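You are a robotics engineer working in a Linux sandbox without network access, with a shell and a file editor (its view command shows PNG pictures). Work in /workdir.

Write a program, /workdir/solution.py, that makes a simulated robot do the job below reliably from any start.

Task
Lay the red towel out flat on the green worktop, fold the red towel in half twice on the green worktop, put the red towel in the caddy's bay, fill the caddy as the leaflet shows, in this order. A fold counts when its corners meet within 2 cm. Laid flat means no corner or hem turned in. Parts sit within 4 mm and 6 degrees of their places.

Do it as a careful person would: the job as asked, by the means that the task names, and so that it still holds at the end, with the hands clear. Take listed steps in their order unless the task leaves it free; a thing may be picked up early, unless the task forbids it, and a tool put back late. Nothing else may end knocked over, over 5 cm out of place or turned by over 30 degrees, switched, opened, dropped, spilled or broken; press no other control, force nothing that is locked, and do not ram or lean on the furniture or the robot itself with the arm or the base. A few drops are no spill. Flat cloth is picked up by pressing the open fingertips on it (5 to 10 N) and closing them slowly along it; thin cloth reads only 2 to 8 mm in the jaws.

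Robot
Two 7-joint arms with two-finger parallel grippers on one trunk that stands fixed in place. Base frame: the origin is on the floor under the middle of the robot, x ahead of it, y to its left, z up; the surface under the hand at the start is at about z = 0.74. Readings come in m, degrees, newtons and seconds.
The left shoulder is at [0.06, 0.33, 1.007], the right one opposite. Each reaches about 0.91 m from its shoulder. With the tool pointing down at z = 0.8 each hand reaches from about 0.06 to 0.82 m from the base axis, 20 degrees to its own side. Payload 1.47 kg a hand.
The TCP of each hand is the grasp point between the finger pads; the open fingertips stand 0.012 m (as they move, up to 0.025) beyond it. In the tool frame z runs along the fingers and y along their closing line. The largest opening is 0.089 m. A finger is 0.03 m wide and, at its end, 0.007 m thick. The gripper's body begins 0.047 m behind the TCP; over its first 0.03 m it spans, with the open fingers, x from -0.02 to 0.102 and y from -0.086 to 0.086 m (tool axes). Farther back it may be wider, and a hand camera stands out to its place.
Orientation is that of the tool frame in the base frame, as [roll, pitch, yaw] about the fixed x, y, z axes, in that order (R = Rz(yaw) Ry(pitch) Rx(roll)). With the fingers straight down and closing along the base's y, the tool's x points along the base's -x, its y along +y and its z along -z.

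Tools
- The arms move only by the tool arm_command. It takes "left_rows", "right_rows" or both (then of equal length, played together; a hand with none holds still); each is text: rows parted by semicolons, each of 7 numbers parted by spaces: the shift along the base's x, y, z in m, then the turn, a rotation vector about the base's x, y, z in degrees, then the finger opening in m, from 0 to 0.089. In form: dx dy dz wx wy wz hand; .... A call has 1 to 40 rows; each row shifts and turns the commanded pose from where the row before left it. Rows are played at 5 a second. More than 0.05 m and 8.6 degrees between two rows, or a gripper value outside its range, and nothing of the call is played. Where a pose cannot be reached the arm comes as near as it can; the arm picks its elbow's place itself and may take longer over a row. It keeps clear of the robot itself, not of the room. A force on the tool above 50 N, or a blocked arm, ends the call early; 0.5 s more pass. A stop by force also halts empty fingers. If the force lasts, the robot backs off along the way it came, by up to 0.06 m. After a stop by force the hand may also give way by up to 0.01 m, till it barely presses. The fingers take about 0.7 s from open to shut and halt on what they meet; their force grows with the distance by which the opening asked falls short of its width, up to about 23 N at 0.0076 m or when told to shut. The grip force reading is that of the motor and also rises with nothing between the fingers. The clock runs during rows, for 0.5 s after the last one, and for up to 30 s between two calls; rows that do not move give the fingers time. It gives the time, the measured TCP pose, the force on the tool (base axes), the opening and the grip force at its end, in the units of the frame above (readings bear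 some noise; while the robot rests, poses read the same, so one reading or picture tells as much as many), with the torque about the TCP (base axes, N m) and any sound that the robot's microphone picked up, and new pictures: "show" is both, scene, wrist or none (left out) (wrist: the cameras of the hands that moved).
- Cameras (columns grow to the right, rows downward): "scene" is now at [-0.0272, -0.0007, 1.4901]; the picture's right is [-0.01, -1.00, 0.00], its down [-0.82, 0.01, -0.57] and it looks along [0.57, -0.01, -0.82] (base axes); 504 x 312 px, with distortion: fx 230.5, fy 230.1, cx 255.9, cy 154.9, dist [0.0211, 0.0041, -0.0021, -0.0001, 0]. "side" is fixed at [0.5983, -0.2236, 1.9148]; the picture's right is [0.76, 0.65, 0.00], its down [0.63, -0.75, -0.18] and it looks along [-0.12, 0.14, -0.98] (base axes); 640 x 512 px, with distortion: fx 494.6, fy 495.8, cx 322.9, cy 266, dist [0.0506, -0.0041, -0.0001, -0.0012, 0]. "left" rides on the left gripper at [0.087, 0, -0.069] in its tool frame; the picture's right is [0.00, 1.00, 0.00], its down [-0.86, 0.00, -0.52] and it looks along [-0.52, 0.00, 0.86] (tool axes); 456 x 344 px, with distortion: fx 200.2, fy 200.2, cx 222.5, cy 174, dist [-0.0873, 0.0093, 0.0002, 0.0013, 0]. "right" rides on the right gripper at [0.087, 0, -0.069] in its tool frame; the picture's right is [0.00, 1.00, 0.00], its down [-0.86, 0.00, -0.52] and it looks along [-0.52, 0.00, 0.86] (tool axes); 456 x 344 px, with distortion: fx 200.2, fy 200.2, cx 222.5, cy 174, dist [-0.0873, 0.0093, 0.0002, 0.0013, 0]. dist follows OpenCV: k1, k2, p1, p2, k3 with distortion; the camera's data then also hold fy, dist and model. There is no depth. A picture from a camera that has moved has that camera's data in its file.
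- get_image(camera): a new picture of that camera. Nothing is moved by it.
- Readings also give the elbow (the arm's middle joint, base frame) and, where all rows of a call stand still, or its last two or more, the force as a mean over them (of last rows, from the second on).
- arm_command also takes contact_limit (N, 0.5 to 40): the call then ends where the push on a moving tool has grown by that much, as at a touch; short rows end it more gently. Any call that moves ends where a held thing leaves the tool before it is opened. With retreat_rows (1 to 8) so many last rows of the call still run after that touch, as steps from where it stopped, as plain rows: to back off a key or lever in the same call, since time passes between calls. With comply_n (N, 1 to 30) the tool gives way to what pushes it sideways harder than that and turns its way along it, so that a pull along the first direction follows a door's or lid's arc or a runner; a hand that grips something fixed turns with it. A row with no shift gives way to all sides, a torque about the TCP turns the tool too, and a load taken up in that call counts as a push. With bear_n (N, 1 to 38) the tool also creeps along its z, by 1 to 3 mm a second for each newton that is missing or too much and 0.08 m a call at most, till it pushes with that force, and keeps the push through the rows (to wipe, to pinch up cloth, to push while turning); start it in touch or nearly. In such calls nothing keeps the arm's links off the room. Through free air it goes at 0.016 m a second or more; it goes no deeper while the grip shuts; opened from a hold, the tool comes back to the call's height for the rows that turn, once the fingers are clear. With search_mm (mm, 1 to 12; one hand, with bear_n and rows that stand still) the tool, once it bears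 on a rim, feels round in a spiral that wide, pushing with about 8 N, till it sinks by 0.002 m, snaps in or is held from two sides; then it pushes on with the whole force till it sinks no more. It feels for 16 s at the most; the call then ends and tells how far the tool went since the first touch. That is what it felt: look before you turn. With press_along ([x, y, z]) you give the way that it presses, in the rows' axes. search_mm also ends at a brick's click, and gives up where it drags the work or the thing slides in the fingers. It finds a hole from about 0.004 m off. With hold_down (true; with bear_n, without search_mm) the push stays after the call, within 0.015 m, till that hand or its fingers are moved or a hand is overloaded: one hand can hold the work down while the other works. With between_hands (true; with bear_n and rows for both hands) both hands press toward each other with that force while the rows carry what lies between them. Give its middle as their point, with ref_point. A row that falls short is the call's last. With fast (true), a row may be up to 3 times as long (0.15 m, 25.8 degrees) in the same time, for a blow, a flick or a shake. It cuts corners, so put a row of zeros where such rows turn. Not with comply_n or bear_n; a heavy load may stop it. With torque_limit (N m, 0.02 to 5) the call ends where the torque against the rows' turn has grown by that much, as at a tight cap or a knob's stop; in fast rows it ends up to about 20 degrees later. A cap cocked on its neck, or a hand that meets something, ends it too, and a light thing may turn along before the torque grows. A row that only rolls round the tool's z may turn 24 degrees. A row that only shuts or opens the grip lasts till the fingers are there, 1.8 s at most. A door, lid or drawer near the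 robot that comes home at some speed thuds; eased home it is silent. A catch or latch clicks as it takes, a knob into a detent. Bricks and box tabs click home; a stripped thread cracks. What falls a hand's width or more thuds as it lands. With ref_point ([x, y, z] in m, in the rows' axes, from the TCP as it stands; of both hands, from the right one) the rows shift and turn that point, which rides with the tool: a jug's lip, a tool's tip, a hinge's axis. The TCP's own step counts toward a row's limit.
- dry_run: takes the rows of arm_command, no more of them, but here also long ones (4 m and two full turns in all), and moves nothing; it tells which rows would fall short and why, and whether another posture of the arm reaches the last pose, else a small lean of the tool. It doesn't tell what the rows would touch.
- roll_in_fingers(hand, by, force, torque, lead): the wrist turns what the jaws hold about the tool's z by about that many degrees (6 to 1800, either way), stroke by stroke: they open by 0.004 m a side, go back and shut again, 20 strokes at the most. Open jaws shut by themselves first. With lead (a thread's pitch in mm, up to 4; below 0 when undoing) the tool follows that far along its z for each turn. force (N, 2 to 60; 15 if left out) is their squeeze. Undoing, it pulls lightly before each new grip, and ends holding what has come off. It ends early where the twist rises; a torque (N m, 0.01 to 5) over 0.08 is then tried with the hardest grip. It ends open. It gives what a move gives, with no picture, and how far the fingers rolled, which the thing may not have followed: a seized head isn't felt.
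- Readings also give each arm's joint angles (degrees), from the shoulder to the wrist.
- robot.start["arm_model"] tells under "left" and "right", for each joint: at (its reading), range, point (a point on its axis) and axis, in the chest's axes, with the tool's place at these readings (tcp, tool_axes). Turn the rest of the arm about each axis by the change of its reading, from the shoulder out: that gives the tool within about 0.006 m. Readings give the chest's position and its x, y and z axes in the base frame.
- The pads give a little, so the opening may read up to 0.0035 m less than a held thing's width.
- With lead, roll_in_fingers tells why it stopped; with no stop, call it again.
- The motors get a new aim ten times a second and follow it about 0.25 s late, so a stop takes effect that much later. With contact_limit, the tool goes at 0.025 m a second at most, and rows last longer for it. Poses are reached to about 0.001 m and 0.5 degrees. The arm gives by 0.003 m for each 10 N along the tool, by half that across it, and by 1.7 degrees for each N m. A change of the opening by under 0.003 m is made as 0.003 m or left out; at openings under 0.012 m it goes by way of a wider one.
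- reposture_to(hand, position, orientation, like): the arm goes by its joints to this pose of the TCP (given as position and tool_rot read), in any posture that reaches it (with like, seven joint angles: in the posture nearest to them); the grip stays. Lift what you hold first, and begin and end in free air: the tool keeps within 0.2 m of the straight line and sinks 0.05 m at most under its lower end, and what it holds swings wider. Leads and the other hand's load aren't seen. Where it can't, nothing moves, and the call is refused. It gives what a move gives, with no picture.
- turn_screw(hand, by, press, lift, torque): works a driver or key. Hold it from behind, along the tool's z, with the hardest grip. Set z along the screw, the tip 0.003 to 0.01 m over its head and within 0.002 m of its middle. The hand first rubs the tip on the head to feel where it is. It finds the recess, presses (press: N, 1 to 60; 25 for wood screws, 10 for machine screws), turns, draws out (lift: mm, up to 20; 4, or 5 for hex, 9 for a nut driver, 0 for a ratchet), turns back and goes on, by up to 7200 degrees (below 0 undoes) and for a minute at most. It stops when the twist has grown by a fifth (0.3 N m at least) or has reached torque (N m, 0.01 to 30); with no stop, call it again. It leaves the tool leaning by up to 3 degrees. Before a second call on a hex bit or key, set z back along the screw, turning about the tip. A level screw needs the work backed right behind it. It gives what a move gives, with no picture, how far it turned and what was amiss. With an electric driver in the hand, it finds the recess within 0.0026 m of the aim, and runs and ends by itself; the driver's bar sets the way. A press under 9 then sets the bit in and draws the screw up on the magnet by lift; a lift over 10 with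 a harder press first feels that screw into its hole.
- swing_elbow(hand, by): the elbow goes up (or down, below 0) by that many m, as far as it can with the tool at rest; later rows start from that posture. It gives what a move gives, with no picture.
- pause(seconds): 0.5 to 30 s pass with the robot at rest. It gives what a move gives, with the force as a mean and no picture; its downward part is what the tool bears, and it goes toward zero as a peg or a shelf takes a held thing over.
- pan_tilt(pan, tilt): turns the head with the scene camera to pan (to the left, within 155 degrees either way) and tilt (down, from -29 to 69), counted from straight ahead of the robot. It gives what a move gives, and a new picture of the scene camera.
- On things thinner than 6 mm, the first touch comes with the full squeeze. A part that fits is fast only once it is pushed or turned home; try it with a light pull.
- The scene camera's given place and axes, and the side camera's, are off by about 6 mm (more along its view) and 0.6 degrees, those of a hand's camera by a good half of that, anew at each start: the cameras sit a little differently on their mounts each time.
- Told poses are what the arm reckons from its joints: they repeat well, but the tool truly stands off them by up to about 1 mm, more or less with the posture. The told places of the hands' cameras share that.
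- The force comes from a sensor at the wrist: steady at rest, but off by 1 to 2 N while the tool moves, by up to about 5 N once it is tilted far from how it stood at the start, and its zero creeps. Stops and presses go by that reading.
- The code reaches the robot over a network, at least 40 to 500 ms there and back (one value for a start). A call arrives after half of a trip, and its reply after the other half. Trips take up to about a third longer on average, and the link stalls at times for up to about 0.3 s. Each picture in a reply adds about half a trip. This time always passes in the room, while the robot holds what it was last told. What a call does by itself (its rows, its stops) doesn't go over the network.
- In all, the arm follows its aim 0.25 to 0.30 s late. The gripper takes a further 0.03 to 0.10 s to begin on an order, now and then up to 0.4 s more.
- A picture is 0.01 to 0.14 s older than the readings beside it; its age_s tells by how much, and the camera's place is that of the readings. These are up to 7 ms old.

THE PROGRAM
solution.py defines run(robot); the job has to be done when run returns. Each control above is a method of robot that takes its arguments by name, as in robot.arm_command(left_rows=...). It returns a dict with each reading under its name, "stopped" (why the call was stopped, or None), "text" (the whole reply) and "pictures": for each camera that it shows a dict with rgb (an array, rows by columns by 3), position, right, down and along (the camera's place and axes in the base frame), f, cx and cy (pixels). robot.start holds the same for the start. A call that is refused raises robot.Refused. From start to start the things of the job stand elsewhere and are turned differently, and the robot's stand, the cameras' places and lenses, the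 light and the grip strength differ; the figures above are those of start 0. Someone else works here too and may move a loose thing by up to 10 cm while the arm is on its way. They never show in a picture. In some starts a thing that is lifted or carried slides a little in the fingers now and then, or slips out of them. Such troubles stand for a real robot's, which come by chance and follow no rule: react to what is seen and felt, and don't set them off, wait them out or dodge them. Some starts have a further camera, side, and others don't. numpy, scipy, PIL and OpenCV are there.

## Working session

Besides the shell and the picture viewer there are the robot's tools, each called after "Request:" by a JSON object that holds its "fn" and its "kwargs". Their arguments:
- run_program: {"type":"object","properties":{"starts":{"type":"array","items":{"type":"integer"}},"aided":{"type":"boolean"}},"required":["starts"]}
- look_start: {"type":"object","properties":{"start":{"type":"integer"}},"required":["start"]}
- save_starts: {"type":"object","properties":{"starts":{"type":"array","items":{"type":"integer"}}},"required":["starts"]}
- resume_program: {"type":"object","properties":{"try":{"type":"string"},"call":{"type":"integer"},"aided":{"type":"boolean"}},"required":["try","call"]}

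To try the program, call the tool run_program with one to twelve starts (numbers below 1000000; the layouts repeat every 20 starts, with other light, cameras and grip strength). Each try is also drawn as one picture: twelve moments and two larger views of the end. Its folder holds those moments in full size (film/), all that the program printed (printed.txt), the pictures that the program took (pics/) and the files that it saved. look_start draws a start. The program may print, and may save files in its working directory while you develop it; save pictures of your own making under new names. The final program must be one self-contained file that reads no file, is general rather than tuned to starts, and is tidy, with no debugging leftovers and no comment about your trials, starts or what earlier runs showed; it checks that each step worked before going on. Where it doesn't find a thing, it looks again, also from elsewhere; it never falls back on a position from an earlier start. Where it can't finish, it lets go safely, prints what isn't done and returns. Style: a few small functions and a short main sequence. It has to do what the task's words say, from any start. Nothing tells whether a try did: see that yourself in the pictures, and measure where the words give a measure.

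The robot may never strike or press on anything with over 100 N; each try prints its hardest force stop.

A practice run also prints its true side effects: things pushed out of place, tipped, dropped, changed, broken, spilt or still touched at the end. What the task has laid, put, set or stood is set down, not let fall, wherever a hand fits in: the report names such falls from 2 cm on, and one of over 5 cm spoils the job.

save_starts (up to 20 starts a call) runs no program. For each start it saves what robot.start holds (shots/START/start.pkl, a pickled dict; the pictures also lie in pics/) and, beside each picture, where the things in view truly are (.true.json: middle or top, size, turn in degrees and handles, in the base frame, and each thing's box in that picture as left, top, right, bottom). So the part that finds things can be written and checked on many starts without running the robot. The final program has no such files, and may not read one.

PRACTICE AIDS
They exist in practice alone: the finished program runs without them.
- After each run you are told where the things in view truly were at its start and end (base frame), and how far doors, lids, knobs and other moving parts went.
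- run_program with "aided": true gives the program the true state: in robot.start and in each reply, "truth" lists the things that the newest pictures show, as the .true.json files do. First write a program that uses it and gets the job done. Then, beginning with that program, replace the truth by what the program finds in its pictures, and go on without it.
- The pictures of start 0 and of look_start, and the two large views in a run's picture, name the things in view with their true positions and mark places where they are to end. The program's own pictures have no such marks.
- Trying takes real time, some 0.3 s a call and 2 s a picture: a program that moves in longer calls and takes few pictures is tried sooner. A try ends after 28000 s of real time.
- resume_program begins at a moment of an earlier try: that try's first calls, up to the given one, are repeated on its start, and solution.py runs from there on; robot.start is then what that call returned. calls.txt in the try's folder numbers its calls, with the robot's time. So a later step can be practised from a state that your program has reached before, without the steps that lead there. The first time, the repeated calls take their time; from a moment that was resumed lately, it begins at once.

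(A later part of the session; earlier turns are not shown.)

View /workdir/view/rep_a.png

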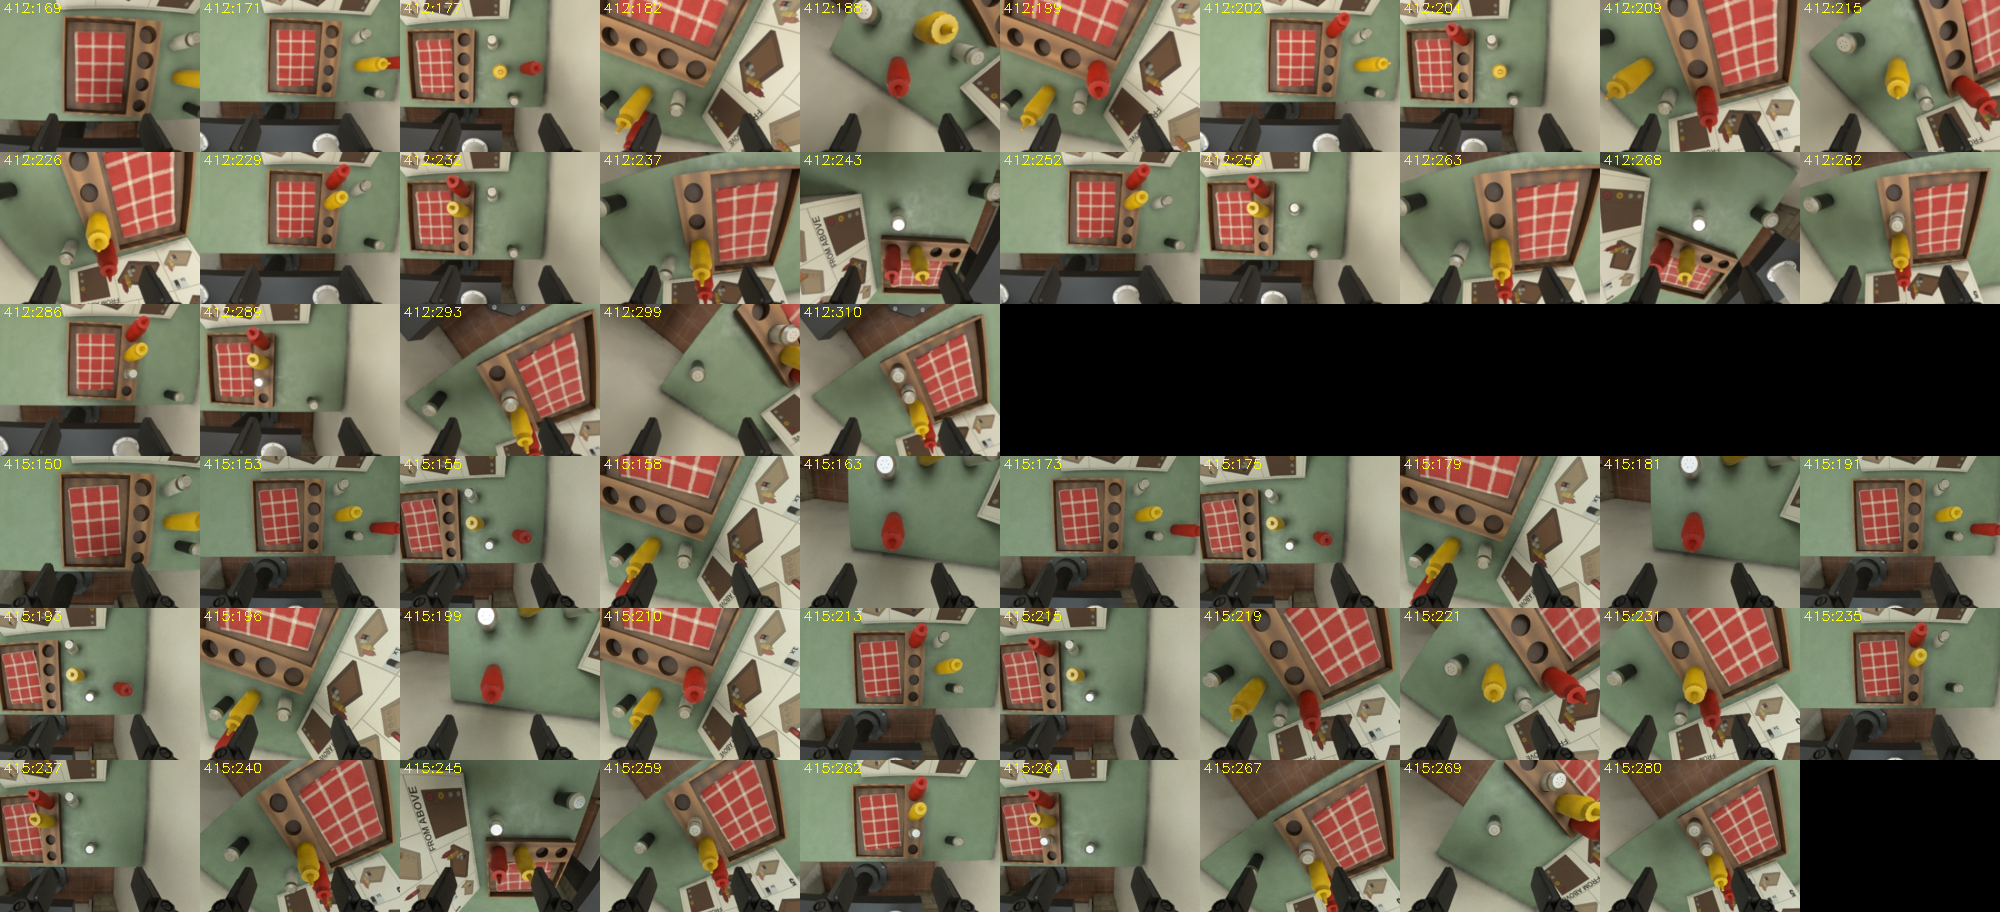

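View /workdir/view/rep_b.png

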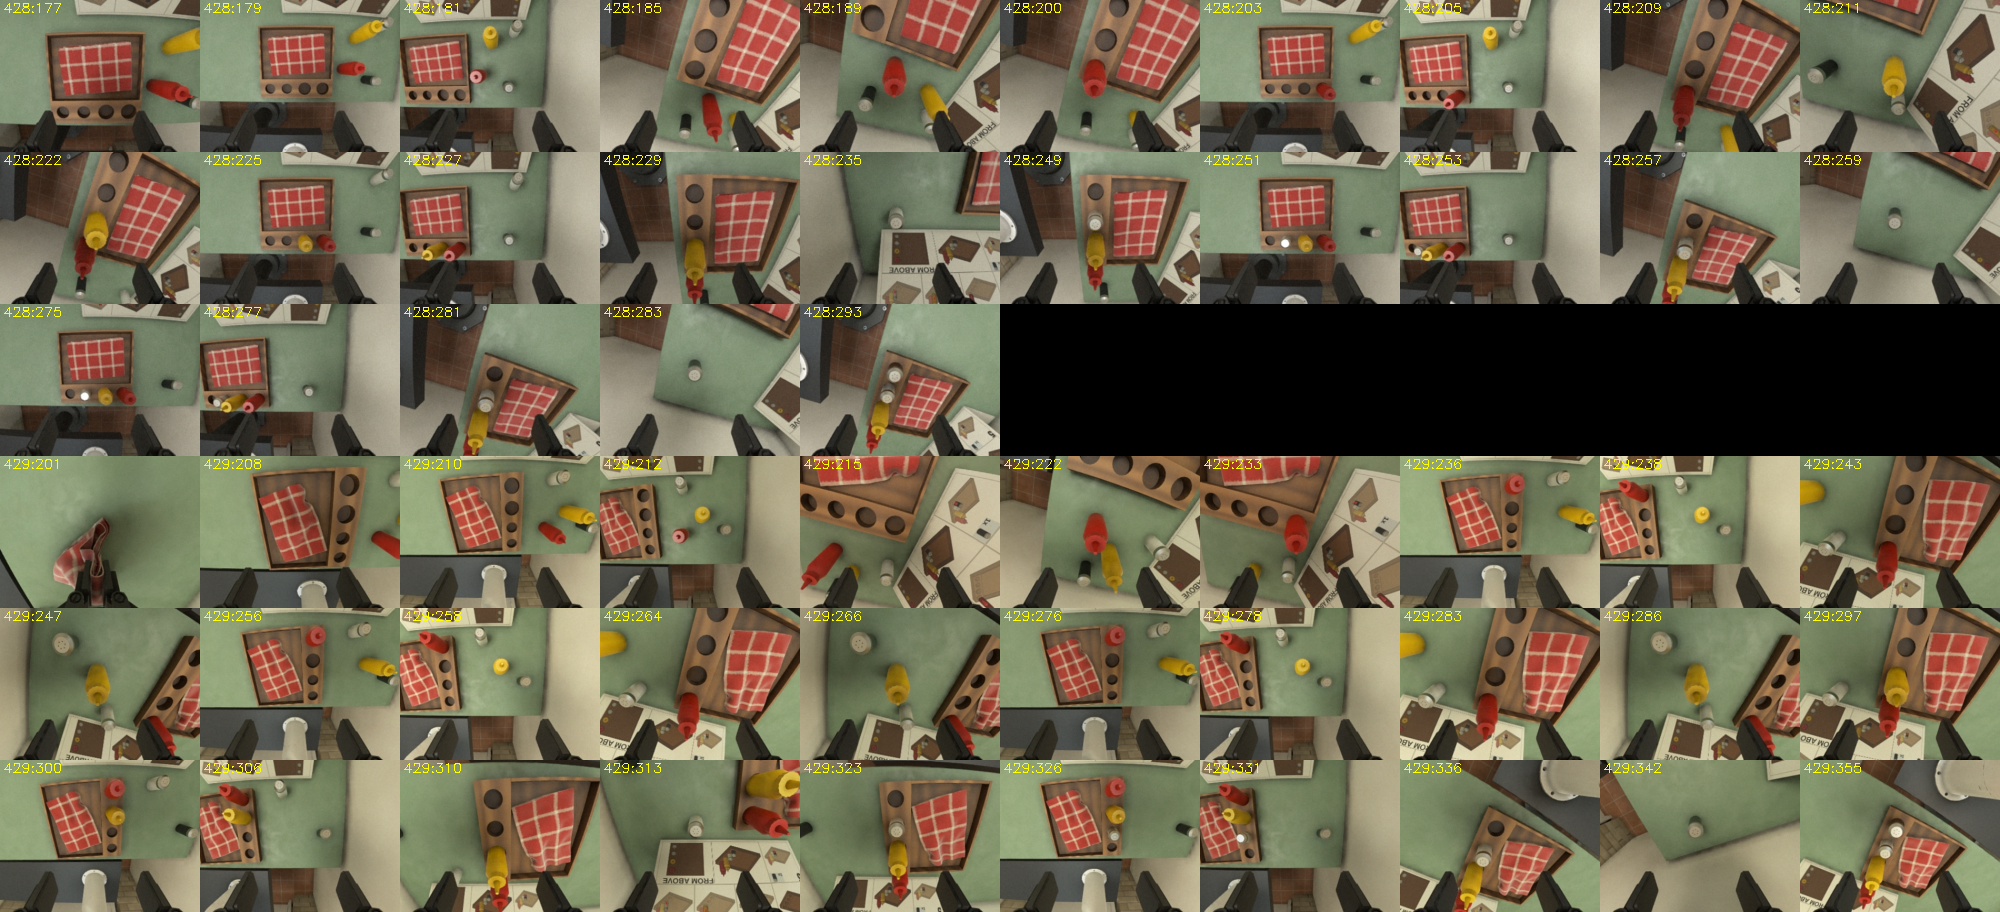

